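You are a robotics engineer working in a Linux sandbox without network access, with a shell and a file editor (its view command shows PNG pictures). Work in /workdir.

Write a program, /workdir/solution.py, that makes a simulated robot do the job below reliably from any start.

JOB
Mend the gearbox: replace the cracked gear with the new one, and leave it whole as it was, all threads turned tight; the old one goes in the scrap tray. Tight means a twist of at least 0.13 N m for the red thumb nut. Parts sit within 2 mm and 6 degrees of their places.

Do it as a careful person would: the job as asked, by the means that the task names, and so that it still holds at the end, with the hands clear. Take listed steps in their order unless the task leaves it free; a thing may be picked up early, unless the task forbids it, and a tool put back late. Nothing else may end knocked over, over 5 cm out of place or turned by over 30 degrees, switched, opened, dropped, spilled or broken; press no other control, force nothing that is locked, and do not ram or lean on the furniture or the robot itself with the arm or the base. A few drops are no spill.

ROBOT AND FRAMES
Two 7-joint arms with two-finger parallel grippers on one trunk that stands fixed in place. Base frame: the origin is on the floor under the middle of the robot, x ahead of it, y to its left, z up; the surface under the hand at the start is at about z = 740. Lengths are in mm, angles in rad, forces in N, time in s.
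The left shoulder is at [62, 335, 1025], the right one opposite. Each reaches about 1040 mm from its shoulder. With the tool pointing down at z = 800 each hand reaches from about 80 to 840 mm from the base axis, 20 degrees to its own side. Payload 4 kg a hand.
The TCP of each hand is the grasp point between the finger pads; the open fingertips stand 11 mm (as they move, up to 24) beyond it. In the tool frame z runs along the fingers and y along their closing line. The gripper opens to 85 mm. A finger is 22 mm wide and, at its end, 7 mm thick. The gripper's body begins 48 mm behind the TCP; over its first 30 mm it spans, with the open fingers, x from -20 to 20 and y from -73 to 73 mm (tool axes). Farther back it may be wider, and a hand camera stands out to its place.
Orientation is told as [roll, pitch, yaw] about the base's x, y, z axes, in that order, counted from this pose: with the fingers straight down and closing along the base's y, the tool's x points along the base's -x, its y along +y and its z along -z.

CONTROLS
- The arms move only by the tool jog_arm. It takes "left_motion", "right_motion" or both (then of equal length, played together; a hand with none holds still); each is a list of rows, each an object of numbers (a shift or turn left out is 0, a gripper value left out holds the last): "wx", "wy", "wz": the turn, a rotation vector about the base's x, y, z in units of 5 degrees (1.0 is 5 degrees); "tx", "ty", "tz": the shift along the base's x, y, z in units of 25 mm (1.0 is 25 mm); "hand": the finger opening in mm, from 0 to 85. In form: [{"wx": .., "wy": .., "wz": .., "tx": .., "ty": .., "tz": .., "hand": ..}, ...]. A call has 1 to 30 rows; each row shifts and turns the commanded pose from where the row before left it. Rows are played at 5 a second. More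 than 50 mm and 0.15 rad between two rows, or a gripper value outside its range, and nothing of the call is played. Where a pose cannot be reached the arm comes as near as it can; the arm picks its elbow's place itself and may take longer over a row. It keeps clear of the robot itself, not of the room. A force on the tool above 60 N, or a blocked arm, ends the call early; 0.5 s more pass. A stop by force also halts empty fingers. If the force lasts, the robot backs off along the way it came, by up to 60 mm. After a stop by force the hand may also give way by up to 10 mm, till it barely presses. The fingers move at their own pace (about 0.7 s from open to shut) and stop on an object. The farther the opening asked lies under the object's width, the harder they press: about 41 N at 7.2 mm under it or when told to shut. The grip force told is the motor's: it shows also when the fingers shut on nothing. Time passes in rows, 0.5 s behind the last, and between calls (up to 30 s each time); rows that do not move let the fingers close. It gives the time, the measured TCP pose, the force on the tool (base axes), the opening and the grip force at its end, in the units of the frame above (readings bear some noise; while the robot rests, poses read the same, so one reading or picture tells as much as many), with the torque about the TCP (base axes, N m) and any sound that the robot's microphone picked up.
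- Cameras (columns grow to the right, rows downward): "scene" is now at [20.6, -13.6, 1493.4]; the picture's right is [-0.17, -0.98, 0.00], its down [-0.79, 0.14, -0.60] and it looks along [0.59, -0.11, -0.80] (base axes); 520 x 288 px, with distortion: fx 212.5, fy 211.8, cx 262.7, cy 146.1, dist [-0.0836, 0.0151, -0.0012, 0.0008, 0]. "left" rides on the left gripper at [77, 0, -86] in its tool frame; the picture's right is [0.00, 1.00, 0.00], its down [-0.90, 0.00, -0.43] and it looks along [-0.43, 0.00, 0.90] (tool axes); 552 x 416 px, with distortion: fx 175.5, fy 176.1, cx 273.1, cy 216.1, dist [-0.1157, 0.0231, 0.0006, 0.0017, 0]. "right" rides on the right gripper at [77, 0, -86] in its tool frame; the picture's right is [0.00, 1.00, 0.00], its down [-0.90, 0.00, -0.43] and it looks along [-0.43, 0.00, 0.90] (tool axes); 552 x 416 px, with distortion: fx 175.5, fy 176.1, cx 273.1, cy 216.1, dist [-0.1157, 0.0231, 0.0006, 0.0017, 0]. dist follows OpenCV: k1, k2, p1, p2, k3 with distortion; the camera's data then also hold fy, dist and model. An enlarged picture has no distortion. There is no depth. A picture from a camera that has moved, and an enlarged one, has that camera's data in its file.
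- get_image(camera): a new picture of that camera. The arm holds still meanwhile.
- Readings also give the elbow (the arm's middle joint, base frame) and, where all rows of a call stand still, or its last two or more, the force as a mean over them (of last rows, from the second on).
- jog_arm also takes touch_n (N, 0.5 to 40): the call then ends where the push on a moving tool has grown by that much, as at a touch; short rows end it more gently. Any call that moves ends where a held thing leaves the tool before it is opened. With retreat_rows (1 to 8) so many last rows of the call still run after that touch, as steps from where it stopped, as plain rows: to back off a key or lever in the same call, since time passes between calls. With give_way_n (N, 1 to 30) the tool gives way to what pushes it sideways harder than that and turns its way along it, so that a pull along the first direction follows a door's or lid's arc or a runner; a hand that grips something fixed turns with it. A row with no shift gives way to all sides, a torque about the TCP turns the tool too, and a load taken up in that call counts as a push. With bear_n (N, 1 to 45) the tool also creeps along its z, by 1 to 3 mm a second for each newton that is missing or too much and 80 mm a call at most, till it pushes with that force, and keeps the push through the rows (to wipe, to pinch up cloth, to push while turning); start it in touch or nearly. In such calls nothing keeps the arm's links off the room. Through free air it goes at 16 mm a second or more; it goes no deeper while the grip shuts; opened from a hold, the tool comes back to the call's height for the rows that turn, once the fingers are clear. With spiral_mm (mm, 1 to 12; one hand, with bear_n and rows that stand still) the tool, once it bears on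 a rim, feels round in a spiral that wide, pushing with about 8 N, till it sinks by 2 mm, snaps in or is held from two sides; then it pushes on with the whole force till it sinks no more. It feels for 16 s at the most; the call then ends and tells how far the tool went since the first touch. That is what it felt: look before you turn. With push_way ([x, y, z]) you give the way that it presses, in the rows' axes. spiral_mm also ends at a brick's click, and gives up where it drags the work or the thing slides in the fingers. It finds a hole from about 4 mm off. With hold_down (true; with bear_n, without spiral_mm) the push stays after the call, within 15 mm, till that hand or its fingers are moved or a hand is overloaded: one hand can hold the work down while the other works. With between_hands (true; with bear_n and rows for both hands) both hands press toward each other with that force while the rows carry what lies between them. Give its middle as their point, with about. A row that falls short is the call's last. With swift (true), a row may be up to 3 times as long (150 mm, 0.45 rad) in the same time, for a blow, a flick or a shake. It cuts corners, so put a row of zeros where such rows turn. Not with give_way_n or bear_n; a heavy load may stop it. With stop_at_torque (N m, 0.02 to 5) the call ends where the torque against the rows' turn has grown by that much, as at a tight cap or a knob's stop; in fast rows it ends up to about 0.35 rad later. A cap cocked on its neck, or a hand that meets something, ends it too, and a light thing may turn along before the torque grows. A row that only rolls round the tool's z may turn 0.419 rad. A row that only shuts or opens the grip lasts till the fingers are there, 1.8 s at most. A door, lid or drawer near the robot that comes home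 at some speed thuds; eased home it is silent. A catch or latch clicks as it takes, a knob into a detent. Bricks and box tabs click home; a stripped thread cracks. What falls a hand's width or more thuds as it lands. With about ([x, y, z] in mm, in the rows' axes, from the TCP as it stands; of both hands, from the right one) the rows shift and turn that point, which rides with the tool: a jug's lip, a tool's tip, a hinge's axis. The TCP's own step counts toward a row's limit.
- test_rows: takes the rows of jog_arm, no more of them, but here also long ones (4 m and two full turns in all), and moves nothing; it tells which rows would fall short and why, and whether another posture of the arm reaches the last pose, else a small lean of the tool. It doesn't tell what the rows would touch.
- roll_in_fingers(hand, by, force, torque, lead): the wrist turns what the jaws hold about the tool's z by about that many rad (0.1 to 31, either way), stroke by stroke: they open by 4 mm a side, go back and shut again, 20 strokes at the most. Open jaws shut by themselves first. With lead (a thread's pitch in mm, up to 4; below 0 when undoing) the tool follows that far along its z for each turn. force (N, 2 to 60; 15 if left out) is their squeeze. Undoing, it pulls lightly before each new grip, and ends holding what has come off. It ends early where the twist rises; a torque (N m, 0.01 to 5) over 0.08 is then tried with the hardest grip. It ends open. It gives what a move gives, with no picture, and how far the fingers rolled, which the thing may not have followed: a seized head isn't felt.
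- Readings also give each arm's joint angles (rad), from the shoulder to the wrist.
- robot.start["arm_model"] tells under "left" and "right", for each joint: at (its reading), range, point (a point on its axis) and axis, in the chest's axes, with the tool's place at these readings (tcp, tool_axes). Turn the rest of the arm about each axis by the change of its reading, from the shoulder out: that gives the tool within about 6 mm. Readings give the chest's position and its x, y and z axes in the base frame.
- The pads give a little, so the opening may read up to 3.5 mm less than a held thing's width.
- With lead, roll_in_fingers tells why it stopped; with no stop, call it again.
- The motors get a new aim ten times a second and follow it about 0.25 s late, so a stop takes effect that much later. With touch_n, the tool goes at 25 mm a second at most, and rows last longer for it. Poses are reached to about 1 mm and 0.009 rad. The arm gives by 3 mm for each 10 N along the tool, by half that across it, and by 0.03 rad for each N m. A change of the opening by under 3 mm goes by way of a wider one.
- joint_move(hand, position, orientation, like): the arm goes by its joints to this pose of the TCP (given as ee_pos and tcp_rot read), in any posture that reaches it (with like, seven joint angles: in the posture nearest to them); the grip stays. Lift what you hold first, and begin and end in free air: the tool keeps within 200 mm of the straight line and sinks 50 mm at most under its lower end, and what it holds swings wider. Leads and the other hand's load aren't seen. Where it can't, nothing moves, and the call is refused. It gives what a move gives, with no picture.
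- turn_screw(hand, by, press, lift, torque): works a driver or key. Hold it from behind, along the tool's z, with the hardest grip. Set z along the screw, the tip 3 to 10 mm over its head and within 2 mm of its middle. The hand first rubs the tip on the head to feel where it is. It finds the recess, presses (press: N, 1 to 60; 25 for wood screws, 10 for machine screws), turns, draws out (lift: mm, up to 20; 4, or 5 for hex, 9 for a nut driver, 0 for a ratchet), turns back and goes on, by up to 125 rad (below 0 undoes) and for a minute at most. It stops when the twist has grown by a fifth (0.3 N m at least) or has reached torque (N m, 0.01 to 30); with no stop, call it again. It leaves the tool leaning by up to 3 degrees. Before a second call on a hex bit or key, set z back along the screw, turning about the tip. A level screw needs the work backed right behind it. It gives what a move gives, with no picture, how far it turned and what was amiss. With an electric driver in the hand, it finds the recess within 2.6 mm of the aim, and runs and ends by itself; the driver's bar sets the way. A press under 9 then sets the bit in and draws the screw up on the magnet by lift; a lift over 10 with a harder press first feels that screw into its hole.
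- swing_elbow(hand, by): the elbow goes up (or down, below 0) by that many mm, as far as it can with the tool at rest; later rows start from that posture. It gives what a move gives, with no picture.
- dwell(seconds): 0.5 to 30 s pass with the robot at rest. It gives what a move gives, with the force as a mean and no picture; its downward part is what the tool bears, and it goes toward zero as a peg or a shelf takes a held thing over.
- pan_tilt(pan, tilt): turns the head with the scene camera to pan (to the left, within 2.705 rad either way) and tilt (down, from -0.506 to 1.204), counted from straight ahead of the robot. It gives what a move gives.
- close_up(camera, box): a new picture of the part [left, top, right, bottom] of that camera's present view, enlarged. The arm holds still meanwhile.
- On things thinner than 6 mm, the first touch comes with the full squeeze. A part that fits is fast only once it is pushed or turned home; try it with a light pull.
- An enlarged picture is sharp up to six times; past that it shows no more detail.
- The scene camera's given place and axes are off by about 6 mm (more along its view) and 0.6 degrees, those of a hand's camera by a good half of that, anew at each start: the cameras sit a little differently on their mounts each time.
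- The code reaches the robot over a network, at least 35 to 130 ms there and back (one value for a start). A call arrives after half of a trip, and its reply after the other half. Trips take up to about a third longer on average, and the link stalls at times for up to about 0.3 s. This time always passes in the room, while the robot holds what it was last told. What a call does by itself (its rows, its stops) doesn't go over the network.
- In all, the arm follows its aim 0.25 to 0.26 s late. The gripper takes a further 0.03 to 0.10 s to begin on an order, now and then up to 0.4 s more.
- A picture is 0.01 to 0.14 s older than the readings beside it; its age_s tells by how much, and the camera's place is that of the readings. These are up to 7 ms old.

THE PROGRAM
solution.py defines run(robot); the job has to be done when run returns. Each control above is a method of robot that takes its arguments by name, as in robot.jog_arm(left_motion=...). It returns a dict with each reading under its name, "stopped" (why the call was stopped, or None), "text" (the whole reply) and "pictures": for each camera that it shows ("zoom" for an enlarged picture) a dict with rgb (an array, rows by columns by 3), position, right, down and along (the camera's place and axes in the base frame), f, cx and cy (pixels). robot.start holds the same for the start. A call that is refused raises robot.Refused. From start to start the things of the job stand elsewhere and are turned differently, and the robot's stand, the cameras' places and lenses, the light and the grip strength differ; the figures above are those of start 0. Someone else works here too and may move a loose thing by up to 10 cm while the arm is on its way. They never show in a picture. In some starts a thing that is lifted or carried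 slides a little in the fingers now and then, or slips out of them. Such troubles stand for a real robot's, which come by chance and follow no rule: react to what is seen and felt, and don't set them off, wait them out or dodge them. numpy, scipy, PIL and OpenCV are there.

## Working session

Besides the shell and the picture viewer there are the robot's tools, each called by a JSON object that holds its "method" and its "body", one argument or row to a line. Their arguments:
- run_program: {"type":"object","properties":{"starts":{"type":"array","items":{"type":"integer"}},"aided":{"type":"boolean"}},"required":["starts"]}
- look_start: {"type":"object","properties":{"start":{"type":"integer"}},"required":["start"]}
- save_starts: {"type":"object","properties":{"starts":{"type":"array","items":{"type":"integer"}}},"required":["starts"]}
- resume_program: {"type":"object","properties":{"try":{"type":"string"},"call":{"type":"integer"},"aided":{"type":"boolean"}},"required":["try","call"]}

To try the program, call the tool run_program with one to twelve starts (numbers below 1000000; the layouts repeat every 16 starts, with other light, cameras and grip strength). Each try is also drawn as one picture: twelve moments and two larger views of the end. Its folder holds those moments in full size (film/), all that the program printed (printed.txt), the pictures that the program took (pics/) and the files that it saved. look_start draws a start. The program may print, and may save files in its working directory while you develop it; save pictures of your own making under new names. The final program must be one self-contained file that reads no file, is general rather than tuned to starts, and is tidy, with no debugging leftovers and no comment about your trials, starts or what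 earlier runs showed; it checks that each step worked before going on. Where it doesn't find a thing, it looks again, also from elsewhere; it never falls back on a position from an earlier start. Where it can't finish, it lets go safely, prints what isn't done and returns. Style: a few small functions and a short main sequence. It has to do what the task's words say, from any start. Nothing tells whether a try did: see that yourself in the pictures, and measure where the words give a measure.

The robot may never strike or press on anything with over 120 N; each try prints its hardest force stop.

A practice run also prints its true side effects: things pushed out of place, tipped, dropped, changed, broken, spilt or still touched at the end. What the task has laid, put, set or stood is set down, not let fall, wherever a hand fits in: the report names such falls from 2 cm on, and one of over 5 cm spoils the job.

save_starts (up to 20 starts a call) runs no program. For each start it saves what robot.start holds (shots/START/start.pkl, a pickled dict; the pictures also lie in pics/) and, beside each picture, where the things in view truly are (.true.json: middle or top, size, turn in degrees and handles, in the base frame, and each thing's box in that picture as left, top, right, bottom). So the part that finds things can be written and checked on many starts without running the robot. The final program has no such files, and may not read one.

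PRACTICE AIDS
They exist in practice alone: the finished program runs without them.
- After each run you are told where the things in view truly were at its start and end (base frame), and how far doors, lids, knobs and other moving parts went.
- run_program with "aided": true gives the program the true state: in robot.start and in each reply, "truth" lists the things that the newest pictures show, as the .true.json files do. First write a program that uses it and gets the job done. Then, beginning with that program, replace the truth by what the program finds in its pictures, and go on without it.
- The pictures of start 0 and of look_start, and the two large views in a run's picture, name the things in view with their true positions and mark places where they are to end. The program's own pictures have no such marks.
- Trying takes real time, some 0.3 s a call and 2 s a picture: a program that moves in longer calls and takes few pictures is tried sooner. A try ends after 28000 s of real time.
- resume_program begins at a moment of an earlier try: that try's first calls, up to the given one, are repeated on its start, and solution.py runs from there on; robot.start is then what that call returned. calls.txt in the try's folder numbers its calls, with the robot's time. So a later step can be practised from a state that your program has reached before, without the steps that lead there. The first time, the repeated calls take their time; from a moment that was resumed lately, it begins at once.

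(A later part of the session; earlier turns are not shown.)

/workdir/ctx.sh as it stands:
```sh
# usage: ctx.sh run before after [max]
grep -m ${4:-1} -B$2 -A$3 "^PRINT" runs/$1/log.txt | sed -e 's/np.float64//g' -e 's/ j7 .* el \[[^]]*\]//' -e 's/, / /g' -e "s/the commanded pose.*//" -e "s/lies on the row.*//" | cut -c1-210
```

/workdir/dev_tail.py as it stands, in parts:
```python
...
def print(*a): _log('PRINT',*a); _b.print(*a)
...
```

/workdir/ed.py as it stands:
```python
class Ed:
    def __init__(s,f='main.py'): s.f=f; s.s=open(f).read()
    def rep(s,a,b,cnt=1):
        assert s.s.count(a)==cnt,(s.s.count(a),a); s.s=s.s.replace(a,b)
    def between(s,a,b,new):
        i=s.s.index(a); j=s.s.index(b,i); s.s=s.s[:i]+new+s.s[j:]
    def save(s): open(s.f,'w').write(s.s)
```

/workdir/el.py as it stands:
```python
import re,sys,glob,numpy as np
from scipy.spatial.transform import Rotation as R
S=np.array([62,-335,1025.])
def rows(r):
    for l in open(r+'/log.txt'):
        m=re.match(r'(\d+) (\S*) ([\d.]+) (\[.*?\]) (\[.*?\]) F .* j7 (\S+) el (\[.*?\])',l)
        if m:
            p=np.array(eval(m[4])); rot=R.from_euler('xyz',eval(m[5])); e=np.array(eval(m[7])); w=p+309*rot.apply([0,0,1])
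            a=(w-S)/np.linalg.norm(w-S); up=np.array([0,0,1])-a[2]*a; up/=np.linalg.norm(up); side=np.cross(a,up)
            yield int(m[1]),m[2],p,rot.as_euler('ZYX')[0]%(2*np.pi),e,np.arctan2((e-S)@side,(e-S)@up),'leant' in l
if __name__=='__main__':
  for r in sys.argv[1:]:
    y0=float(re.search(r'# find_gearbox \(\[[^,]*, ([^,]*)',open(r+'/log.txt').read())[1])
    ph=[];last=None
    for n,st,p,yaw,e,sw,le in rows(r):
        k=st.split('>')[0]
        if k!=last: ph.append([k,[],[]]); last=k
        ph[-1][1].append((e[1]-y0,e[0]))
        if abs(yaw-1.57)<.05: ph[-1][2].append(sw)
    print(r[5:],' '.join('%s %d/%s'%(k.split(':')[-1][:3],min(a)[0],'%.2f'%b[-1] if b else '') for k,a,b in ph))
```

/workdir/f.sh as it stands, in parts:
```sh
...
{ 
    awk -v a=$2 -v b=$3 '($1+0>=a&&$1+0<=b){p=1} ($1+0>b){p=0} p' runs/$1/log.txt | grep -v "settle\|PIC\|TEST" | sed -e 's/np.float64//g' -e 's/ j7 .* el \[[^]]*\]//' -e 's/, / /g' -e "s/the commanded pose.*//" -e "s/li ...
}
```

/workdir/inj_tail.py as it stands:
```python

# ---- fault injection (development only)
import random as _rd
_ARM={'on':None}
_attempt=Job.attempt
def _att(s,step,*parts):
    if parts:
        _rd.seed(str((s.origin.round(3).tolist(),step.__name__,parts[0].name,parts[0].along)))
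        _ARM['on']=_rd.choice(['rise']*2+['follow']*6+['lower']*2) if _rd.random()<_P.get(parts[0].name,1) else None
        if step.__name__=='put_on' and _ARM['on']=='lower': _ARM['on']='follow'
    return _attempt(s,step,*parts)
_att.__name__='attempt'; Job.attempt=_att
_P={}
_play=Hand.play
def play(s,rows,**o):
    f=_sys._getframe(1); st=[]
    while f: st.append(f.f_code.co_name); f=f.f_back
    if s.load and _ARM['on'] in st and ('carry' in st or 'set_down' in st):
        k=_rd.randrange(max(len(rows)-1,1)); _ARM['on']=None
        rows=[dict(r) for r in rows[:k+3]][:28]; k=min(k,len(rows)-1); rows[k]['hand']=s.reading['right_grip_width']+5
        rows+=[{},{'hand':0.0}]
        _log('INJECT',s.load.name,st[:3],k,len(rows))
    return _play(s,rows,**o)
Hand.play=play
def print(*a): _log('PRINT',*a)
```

```bash
cd /workdir; grep -c "leant" runs/025*/log.txt | tr '\n' ' '; python3 el.py runs/025*; for s in 50 51 55 56; do echo == $s; grep -B9 -A8 "fingers missed" runs/025_start$s/log.txt | grep -v "settle\|PIC\|TEST" | sed -e 's/np.float64//g' -e 's/ j7 .* el \[[^]]*\]//' -e 's/, / /g' -e "s/the commanded pose.*//" -e "s/lies on the row.*//" -e 's/ Mz [^ ]*//' | cut -c1-170; done
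```

```text
runs/025_start48/log.txt:0 runs/025_start49/log.txt:0 runs/025_start50/log.txt:0 runs/025_start51/log.txt:0 runs/025_start52/log.txt:0 runs/025_start53/log.txt:0 runs/025_start54/log.txt:0 runs/025_start55/log.txt:0 runs/025_start56/log.txt:0 runs/025_start57/log.txt:0 runs/025_start58/log.txt:0 runs/025_start59/log.txt:0 025_start48 tak -256/0.00 g -264/-0.35 thu -210/-0.20 bar -147/0.05 sle -155/0.04 gre -269/0.04 cra -265/0.04 new -227/0.01 gre -263/-0.02 sle -147/-0.02 bar -131/-0.02 thu -246/-0.15 go -186/-0.03
025_start49 tak -207/0.01 g -223/-0.35 thu -151/-0.28 bar -72/-0.19 sle -69/-0.20 gre -80/-0.31 cra -195/-0.17 new -141/-0.22 gre -90/-0.22 sle -77/-0.22 bar -72/-0.20 thu -179/-0.10 go -102/-0.20
025_start50 tak -281/-0.02 g -261/-0.32 thu -198/-0.25 bar -108/-0.17 sle -122/-0.17 gre -122/-0.21 cra -194/-0.24 new -219/-0.13 fre -222/ new -247/-0.31 gre -99/-0.29 sle -114/-0.29 bar -92/-0.27 thu -197/-0.24 go -156/-0.18
025_start51 tak -360/0.01 g -265/-0.32 thu -201/-0.29 bar -99/-0.20 fre -99/-0.21 bar -102/-0.18 sle -134/-0.17 gre -129/-0.24 cra -250/-0.09 new -129/-0.18 fre -125/ new -135/-0.21 gre -119/-0.19 sle -136/-0.23 bar -106/-0.21 thu -205/-0.19 go -168/-0.12
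025_start52 tak -213/-0.00 g -229/-0.36 thu -153/-0.28 bar -67/-0.20 sle -63/-0.23 gre -76/-0.31 cra -124/-0.20 new -263/-0.06 fre -224/ new -109/-0.06 gre -129/-0.06 sle -111/-0.05 bar -112/-0.04 thu -228/-0.10 go -115/-0.13
025_start53 tak -255/-0.00 g -272/-0.35 thu -217/-0.18 bar -150/0.06 sle -156/0.03 gre -168/0.04 cra -244/-0.01 new -263/-0.02 gre -158/-0.02 sle -148/-0.02 bar -130/-0.05 thu -241/-0.14 go -166/-0.13
025_start54 tak -357/0.01 g -263/-0.32 thu -188/-0.29 bar -107/-0.15 sle -119/-0.15 gre -121/-0.22 cra -201/-0.15 new -201/-0.24 gre -112/-0.23 sle -111/-0.24 bar -87/-0.26 thu -200/-0.15 go -173/-0.10
025_start55 tak -350/0.01 g -265/-0.32 thu -186/-0.28 bar -97/-0.22 sle -94/-0.23 gre -112/-0.31 cra -142/-0.21 new -228/-0.28 gre -122/-0.26 sle -68/-0.22 fre -67/-0.24 sle -90/-0.26 bar -89/-0.26 thu -200/-0.25 go -153/-0.20
025_start56 tak -209/0.02 g -229/-0.39 thu -143/-0.33 bar -55/-0.30 sle -55/-0.27 gre -72/-0.37 cra -146/-0.21 new -186/-0.38 gre -53/-0.36 sle -39/-0.30 fre -35/-0.33 sle -41/-0.36 bar -42/-0.34 thu -152/-0.15 go -89/-0.27
025_start57 tak -348/0.01 g -261/-0.37 thu -179/-0.36 bar -107/-0.18 sle -124/-0.17 gre -124/-0.26 cra -192/-0.22 new -234/-0.28 gre -106/-0.26 sle -123/-0.27 bar -96/-0.26 thu -200/-0.13 go -157/-0.17
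025_start58 tak -205/-0.01 g -228/-0.34 thu -212/-0.26 bar -70/-0.18 sle -89/-0.18 gre -216/-0.17 cra -149/-0.12 new -193/-0.24 gre -214/-0.26 sle -81/-0.28 bar -61/-0.25 thu -180/-0.06 go -118/-0.12
025_start59 tak -271/0.01 g -261/-0.41 thu -172/-0.34 bar -112/-0.20 sle -110/-0.23 gre -114/-0.30 cra -216/-0.16 new -159/-0.20 gre -127/-0.19 sle -110/-0.19 bar -118/-0.20 thu -208/-0.17 go -176/-0.08
== 50
  # choose ('new gear' [-241.0 121.0 0.0] [1.5 0.0] 'crowd' (0.0))
227 put_on:new>take>grasp>grip 443.9 [363.3 -223.2 890.1] [-0.004 -0.007 1.569] F [0.11 0.07 -0.08] w 41.5 0.2 
228 put_on:new>take>grasp>go 447.8 [362.0 -300.8 889.9] [0.0 0.004 1.499] F [0.3 -0.3 0.5] w 41.5 0.1 
229 put_on:new>take>grasp>lower>go 452.1 [362.7 -300.6 808.2] [0.002 0.005 1.499] F [-0.3 -0.9 0.0] w 41.5 0.1 
230 put_on:new>take>grasp>lower>go 454.2 [362.2 -300.6 773.5] [-0.002 -0.003 1.499] F [0.3 0.9 0.7] w 41.7 0.2 
234 put_on:new>take>grasp>grip 458.7 [362.5 -300.5 773.6] [-0.002 -0.003 1.501] F [-0.13 -0.39 0.08] w 0.0 20.2 
PRINT the fingers missed the new gear
235 free_hand>grip 460.2 [362.5 -300.5 773.6] [-0.002 -0.003 1.501] F [0.03 0.12 0.19] w 26.1 0.0 
236 free_hand>rise>go 462.6 [362.8 -301.2 890.7] [-0.003 -0.003 1.501] F [0.5 0.2 -0.2] w 26.1 0.1 
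237 put_on:new>take>grasp>locate>g>close_in>sight>go 463.8 [362.0 -223.6 889.6] [0.009 0.0 1.573] F [0.1 0.6 0.1] w 26.1 0.1 
239 put_on:new>take>grasp>locate>g>close_in>sight>go 465.0 [364.5 -277.1 890.8] [0.0 0.0 1.572] F [-0.2 0.8 -0.8] w 26.1 0.0 
  # close_in ('new gear' True [363.9 -355.1 739.9] (-1.107) False)
== 51
247 put_on:new>take>grasp>go 479.1 [408.9 -56.9 891.1] [0.003 0.0 2.032] F [-0.1 0.8 0.1] w 41.7 0.0 
248 put_on:new>take>grasp>lower>go 483.2 [408.4 -54.1 806.6] [-0.005 0.002 2.032] F [0.1 -0.7 -0.3] w 41.7 0.2 
249 put_on:new>take>grasp>lower>go 485.4 [408.2 -56.8 773.3] [0.002 -0.003 2.031] F [-0.1 0.0 -0.8] w 41.7 0.1 
255 put_on:new>take>grasp>grip 491.9 [407.8 -54.9 773.4] [-0.005 0.002 2.04] F [0.19 -0.1 0.15] w 0.0 29.0 
PRINT the fingers missed the new gear
256 free_hand>grip 493.2 [407.8 -54.9 773.3] [-0.005 0.002 2.04] F [0.07 0.14 -0.07] w 25.8 0.1 
257 free_hand>rise>go 495.6 [407.7 -55.6 892.5] [0.003 0.0 2.04] F [-1.0 -0.5 0.2] w 25.8 0.1 
258 put_on:new>take>grasp>locate>g>close_in>sight>go 497.1 [409.5 22.0 890.0] [0.003 0.002 1.569] F [-0.5 -0.2 -0.7] w 25.8 0.0 
260 put_on:new>take>grasp>locate>g>close_in>sight>go 498.4 [406.8 -39.7 889.6] [-0.003 0.002 1.569] F [0.0 0.1 0.1] w 25.8 0.2 
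  # close_in ('new gear' True [407.9 -117.3 740.1] (-1.064) False)
== 55
275 put_on:sleeve>take>grasp>go 571.5 [343.9 31.0 894.2] [-0.003 0.0 1.574] F [-0.2 -1.0 -0.2] w 26.0 0.2 
276 put_on:sleeve>take>grasp>lower>go 576.1 [345.2 32.1 799.7] [-0.003 0.0 1.574] F [0.1 -0.2 0.3] w 26.0 0.1 
277 put_on:sleeve>take>grasp>lower>go 578.4 [344.5 27.8 766.6] [0.006 -0.002 1.566] F [0.0 0.0 0.0] w 26.0 0.1 
283 put_on:sleeve>take>grasp>grip 585.3 [344.3 30.3 767.9] [-0.004 0.0 1.574] F [-0.18 0.02 -0.01] w 0.0 37.6 
PRINT the fingers missed the sleeve
284 free_hand>grip 587.0 [344.3 30.3 767.9] [-0.004 0.0 1.574] F [-0.19 0.02 -0.25] w 25.8 0.1 
285 free_hand>rise>go 589.6 [344.6 29.7 889.5] [0.005 0.004 1.575] F [-0.7 -0.6 0.4] w 25.8 0.0 
286 put_on:sleeve>take>grasp>locate>g>close_in>sight>go 591.0 [343.5 108.8 889.5] [-0.003 -0.002 1.566] F [-0.5 -0.5 0.2] w 25.8 0.0 
288 put_on:sleeve>take>grasp>locate>g>close_in>sight>go 592.5 [389.1 66.0 891.2] [0.002 0.003 1.569] F [0.4 -0.1 -0.1] w 25.8 0.0 
  # close_in ('sleeve' True [390.1 -11.0 740.3] (1.571) False)
== 56
272 put_on:sleeve>take>grasp>go 521.8 [282.0 -22.3 891.9] [-0.002 0.0 1.572] F [-0.3 -0.6 0.1] w 25.5 0.1 
273 put_on:sleeve>take>grasp>lower>go 526.2 [282.8 -20.2 800.8] [-0.002 0.0 1.572] F [-0.1 -0.6 -0.2] w 25.5 0.1 
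274 put_on:sleeve>take>grasp>lower>go 528.3 [283.1 -20.2 766.2] [-0.002 0.0 1.572] F [-0.4 0.3 0.1] w 25.5 0.0 
280 put_on:sleeve>take>grasp>grip 534.5 [283.8 -21.0 767.4] [0.005 -0.003 1.573] F [-0.23 -0.08 0.09] w 0.0 36.2 
PRINT the fingers missed the sleeve
281 free_hand>grip 536.0 [283.8 -21.0 767.4] [0.005 -0.003 1.573] F [-0.01 0.11 -0.07] w 26.1 0.0 
282 free_hand>rise>go 538.6 [283.6 -20.4 889.9] [-0.003 -0.004 1.564] F [0.2 0.8 -0.2] w 26.1 0.0 
283 put_on:sleeve>take>grasp>locate>g>close_in>sight>go 539.7 [283.8 58.2 889.4] [0.002 0.005 1.573] F [-0.1 0.2 0.5] w 26.1 0.0 
285 put_on:sleeve>take>grasp>locate>g>close_in>sight>go 541.0 [248.2 109.4 888.8] [-0.002 -0.004 1.571] F [-0.4 0.4 -0.6] w 26.1 0.0 
  # close_in ('sleeve' True [247.1 34.9 740.0] (1.571) False)
```

```bash
cd /workdir && for s in 51 54 55 58 52; do echo == $s; grep "slide_on" runs/025_start$s/log.txt | grep -v "settle\|PIC\|TEST\|carry\|sleeve\|:bar" | sed -e 's/np.float64//g' -e 's/ j7 .* el \[[^]]*\]//' -e 's/, / /g' -e "s/the commanded pose.*//" -e "s/lies on the row.*//" | cut -c1-170; done
```

```text
== 51
277 put_on:new>slide_on>lower>go 527.6 [484.3 -65.2 818.2] [0.005 0.003 1.573] F [-1.1 -0.5 0.5] Mz -0.03 w 27.6 37.2 ["stopped in row 20 (right hand): touch 
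296 put_on:green>slide_on>lower>go 557.5 [484.3 -101.7 862.9] [-0.002 -0.005 1.571] F [0.4 -0.6 0.8] Mz -0.02 w 19.5 37.2 ["stopped in row 6 (right hand): touch 
297 put_on:green>slide_on 576.9 [483.7 -103.5 836.2] [-0.012 -0.019 1.581] F [-0.03 0.21 4.78] Mz -0.02 w 19.5 36.9 ['the right tool went since the first touch: [-0.6 -0.
298 put_on:green>slide_on>lower>go 578.0 [483.8 -103.5 836.2] [-0.01 -0.018 1.579] F [1.1 -0.2 0.4] Mz 0.0 w 19.5 36.6 ["stopped in row 3 (right hand): touch 
299 put_on:green>slide_on 582.5 [483.6 -103.0 830.1] [-0.004 -0.017 0.983] F [3.5 -1.6 1.9] Mz 0.03 w 19.5 36.3 
300 put_on:green>slide_on>lower>go 583.6 [483.4 -102.9 829.3] [-0.002 -0.017 0.979] F [2.5 -0.8 -0.1] Mz 0.0 w 19.5 36.9 ["stopped in row 3 (right hand): touch 
== 54
237 put_on:new>slide_on>lower>go 504.4 [533.4 -63.7 861.7] [-0.001 -0.004 1.567] F [0.5 -1.0 0.1] Mz -0.02 w 26.8 41.4 ["stopped in row 6 (right hand): touch 
238 put_on:new>slide_on 512.0 [533.9 -65.8 817.8] [-0.005 -0.004 1.567] F [-0.06 -0.4 2.55] Mz -0.01 w 26.8 41.8 ['the right tool went since the first touch: [0.4 -2.1 -4
239 put_on:new>slide_on>lower>go 513.1 [533.9 -65.8 817.8] [-0.005 -0.004 1.567] F [0.3 0.3 0.1] Mz 0.03 w 26.8 41.7 ["stopped in row 3 (right hand): touch 
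257 put_on:green>slide_on>lower>go 544.7 [534.4 -101.5 863.2] [0.0 -0.004 1.571] F [-0.2 0.1 0.7] Mz -0.01 w 20.0 41.9 ["stopped in row 6 (right hand): touch 
258 put_on:green>slide_on 550.3 [533.8 -103.3 836.4] [-0.007 -0.021 1.573] F [-0.36 -0.02 2.91] Mz 0.0 w 20.0 42.5 ['the right tool went since the first touch: [-0.5 -1.8
259 put_on:green>slide_on>lower>go 551.5 [533.8 -103.3 836.4] [-0.007 -0.021 1.573] F [-0.1 -0.3 0.6] Mz 0.02 w 20.0 41.7 ["stopped in row 2 (right hand): touch 
260 put_on:green>slide_on 556.1 [534.0 -102.9 829.4] [0.0 -0.019 0.972] F [-3.0 0.3 4.1] Mz 0.03 w 20.0 41.6 
261 put_on:green>slide_on>lower>go 557.3 [534.0 -102.9 829.4] [0.0 -0.019 0.972] F [-2.3 0.8 0.5] Mz -0.01 w 20.0 41.5 ["stopped in row 3 (right hand): touch 
== 55
243 put_on:new>slide_on>lower>go 509.4 [482.8 -63.1 862.7] [0.0 0.0 1.571] F [-0.4 0.4 0.8] Mz 0.04 w 27.7 46.6 ["stopped in row 6 (right hand): touch 
244 put_on:new>slide_on 516.6 [483.9 -65.1 819.3] [-0.01 -0.005 1.572] F [-0.28 -0.28 2.17] Mz 0.01 w 27.7 46.9 ['the right tool went since the first touch: [1.0 -2.1 -43
245 put_on:new>slide_on>lower>go 517.7 [484.0 -65.1 819.3] [-0.005 -0.005 1.573] F [-0.5 0.7 -0.1] Mz 0.01 w 27.7 46.9 ["stopped in row 3 (right hand): touch 
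266 put_on:green>slide_on>lower>go 555.1 [484.1 -102.1 837.8] [-0.002 0.001 1.568] F [0.0 -0.5 0.1] Mz -0.01 w 20.1 47.0 ["stopped in row 15 (right hand): touch 
267 put_on:green>slide_on 557.8 [484.1 -102.0 829.9] [-0.002 -0.002 1.866] F [-0.8 0.3 3.7] Mz -0.05 w 20.1 46.4 
268 put_on:green>slide_on>lower>go 558.9 [484.1 -102.1 829.9] [-0.002 0.0 1.866] F [-0.5 -1.7 0.3] Mz 0.0 w 20.1 46.7 ["stopped in row 2 (right hand): touch 
== 58
237 put_on:new>slide_on>lower>go 471.5 [534.3 -114.7 861.0] [0.0 0.0 1.571] F [-1.1 0.0 0.3] Mz 0.0 w 27.4 36.4 ["stopped in row 7 (right hand): touch 
238 put_on:new>slide_on 483.5 [533.9 -114.9 818.9] [-0.012 -0.011 1.576] F [-1.38 -1.86 3.05] Mz 0.0 w 27.4 35.5 ['the right tool went since the first touch: [-0.4 -0.5 0
239 put_on:new>slide_on>lower>go 484.6 [533.9 -114.9 818.9] [-0.007 -0.012 1.575] F [-1.4 0.1 -0.2] Mz 0.01 w 27.4 35.6 ["stopped in row 3 (right hand): touch 
258 put_on:green>slide_on>lower>go 517.3 [534.0 -153.3 837.6] [-0.002 0.0 1.569] F [-0.7 -0.3 0.5] Mz -0.03 w 19.9 36.1 ["stopped in row 15 (right hand): touch 
259 put_on:green>slide_on 519.8 [534.6 -153.1 829.8] [0.001 0.005 1.867] F [-1.6 -4.1 2.2] Mz 0.02 w 19.9 36.0 
260 put_on:green>slide_on>lower>go 520.9 [534.5 -153.1 829.8] [0.0 0.004 1.867] F [-0.8 -1.4 -0.8] Mz 0.02 w 19.9 36.1 ["stopped in row 3 (right hand): touch 
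== 52
263 put_on:new>slide_on>lower>go 509.6 [484.1 -114.7 818.6] [-0.002 0.002 1.567] F [-0.5 -1.0 0.7] Mz -0.03 w 27.6 44.8 ["stopped in row 21 (right hand): touch 
284 put_on:green>slide_on>lower>go 542.7 [485.3 -153.1 863.2] [0.002 -0.004 1.567] F [-0.6 -0.7 0.9] Mz 0.02 w 20.0 44.5 ["stopped in row 6 (right hand): touch 
285 put_on:green>slide_on 553.0 [483.8 -153.8 829.9] [-0.007 -0.009 1.569] F [-1.51 -1.48 3.25] Mz -0.01 w 20.0 44.5 ['the right tool went since the first touch: [-0.4 -0
286 put_on:green>slide_on>lower>go 554.1 [483.8 -153.8 829.9] [-0.005 -0.008 1.569] F [0.4 0.4 0.3] Mz -0.01 w 20.0 44.5 ["stopped in row 3 (right hand): touch 
```

```bash
cd /workdir && cat > rk.py <<'E'
import sys,glob,re,collections
C=collections.Counter()
for run in sorted(sum([glob.glob('runs/'+a+'*') for a in sys.argv[1:]],[])):
    cur=None; seq=''
    for l in open(run+'/log.txt'):
        w=l.split()
        if len(w)>2 and 'slide_on' in w[1] and 'carry' not in w[1] and 'settle' not in w[1]:
            cur=re.search(r':(\w+)',w[1])[1]
            if w[1].endswith('slide_on'): seq+='S' if 'first touch' in l or 'spiral' in l else 'R'
        elif cur and 'slide_on' not in l:
            C[cur,seq+('!' if l.startswith('PRINT') else '')]+=1; cur=None; seq=''
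for k in sorted(C): print(k,C[k])
E
python3 rk.py 016 021 022 023 025; for s in 48 49 50 53; do grep "roll" runs/025_start$s/log.txt | sed -e 's/.*el \[[^]]*\]//' | cut -c1-220; echo; done
```

```text
('bar', '') 24
('bar', 'S') 5
('green', '') 13
('green', 'R') 11
('green', 'S') 3
('green', 'SR') 4
('new', '') 13
('new', 'R') 5
('new', 'S') 12
('new', 'S!') 1
('new', 'SR') 1
('sleeve', '') 23
('sleeve', 'R') 1
('sleeve', 'S') 6
 ['fingers rolled: 2.007', 'strokes: 3']
 ['fingers rolled: 2.007', 'strokes: 3']
 ['fingers rolled: 0.035', 'strokes: 2', 'stopped: the twist at the wrist rose to the torque asked for']
 ['fingers rolled: 0.297', 'strokes: 2', 'stopped: the twist at the wrist rose to the torque asked for']
 ['fingers rolled: 2.007', 'strokes: 2']
 ['fingers rolled: 1.815', 'strokes: 3', 'stopped: the twist at the wrist rose to the torque asked for']
 ['fingers rolled: 0.035', 'strokes: 2', 'stopped: the twist at the wrist rose to the torque asked for']

 ['fingers rolled: 2.007', 'strokes: 2']
 ['fingers rolled: 1.449', 'strokes: 3', 'stopped: the twist at the wrist rose to the torque asked for']
 ['fingers rolled: 0.192', 'strokes: 2', 'stopped: the twist at the wrist rose to the torque asked for']
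 ['fingers rolled: 2.007', 'strokes: 3']
 ['fingers rolled: 1.571', 'strokes: 4', 'stopped: the twist at the wrist rose to the torque asked for']
 ['fingers rolled: 0.035', 'strokes: 2', 'stopped: the twist at the wrist rose to the torque asked for']

 ['fingers rolled: 2.007', 'strokes: 2']
 ['fingers rolled: 1.187', 'strokes: 2', 'stopped: the twist at the wrist rose to the torque asked for']
 ['fingers rolled: 0.017', 'strokes: 2', 'stopped: the twist at the wrist rose to the torque asked for']
 ['fingers rolled: 2.007', 'strokes: 2']
 ['fingers rolled: 1.798', 'strokes: 3', 'stopped: the twist at the wrist rose to the torque asked for']
 ['fingers rolled: 0.017', 'strokes: 2', 'stopped: the twist at the wrist rose to the torque asked for']

 ['fingers rolled: 2.007', 'strokes: 3']
 ['fingers rolled: 0.716', 'strokes: 2', 'stopped: the twist at the wrist rose to the torque asked for']
 ['fingers rolled: 0.035', 'strokes: 2', 'stopped: the twist at the wrist rose to the torque asked for']
 ['fingers rolled: 2.007', 'strokes: 2']
 ['fingers rolled: 1.134', 'strokes: 3', 'stopped: the twist at the wrist rose to the torque asked for']
 ['fingers rolled: 0.035', 'strokes: 2', 'stopped: the twist at the wrist rose to the torque asked for']
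```

View /workdir/runs/025_start51/film.png

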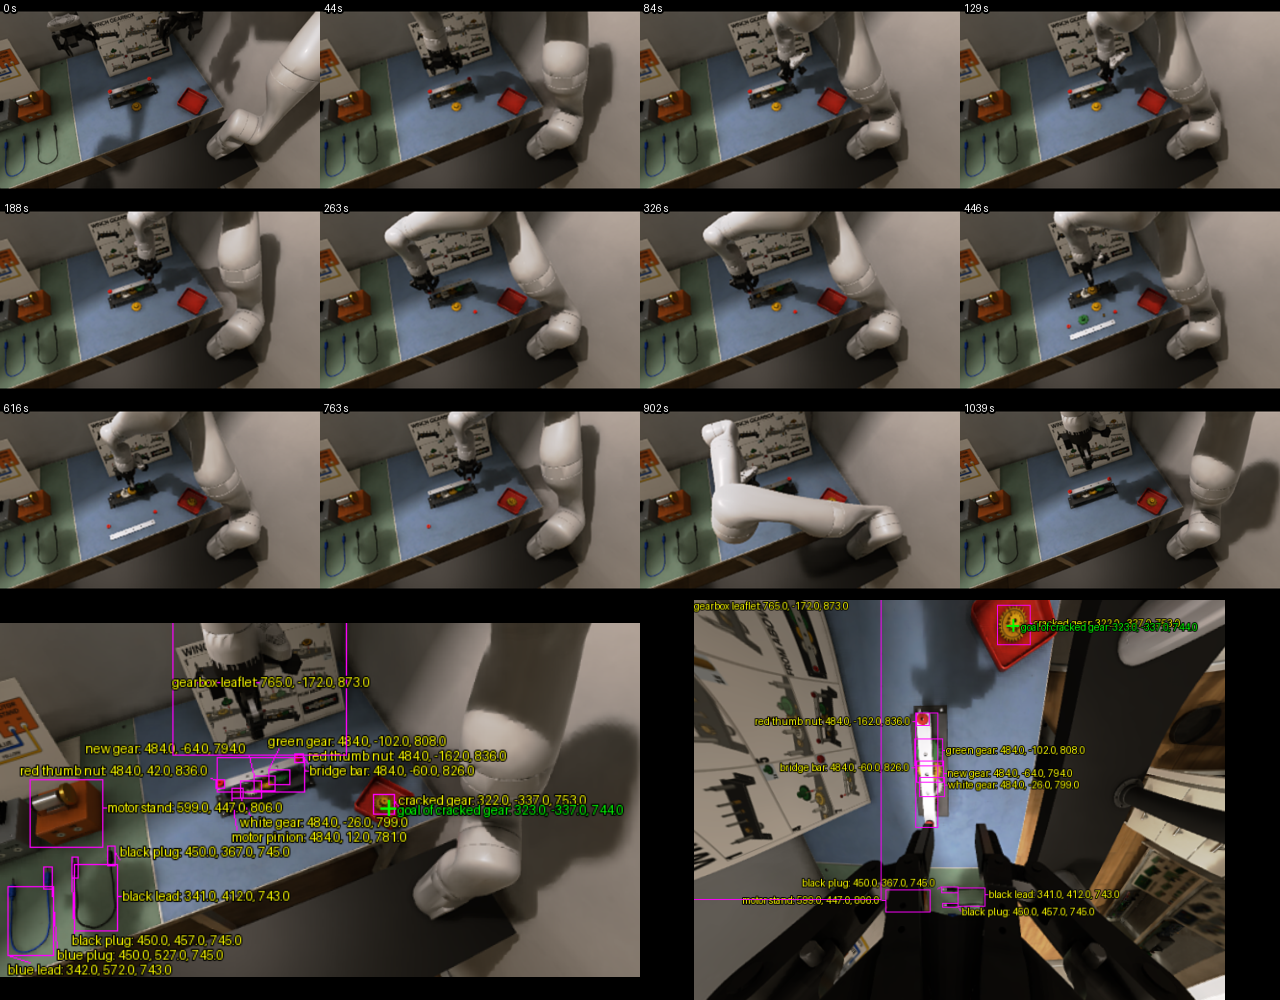

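```bash
cd /workdir && cp main.py main_v5.py && grep -h -o "sound[^]]*\|heard[^]]*" runs/025*/log.txt | sort | uniq -c | head; python3 - <<'E'
from ed import Ed
e=Ed()
e.rep("rock = 0.015 if part is self.bar else 0.3","rock = 0.005 if part is self.bar else 0.1")
e.rep("for angle in (rock, -2 * rock, 2 * rock, -2 * rock, rock, None):","for angle in [rock] * 4 + [-rock] * 7 + [None]:")
e.save()
E
cat main.py dev_tail.py inj_tail.py > solution.py; python3 -c "import solution"; rm -f log.txt
```

```text
(no output)
```

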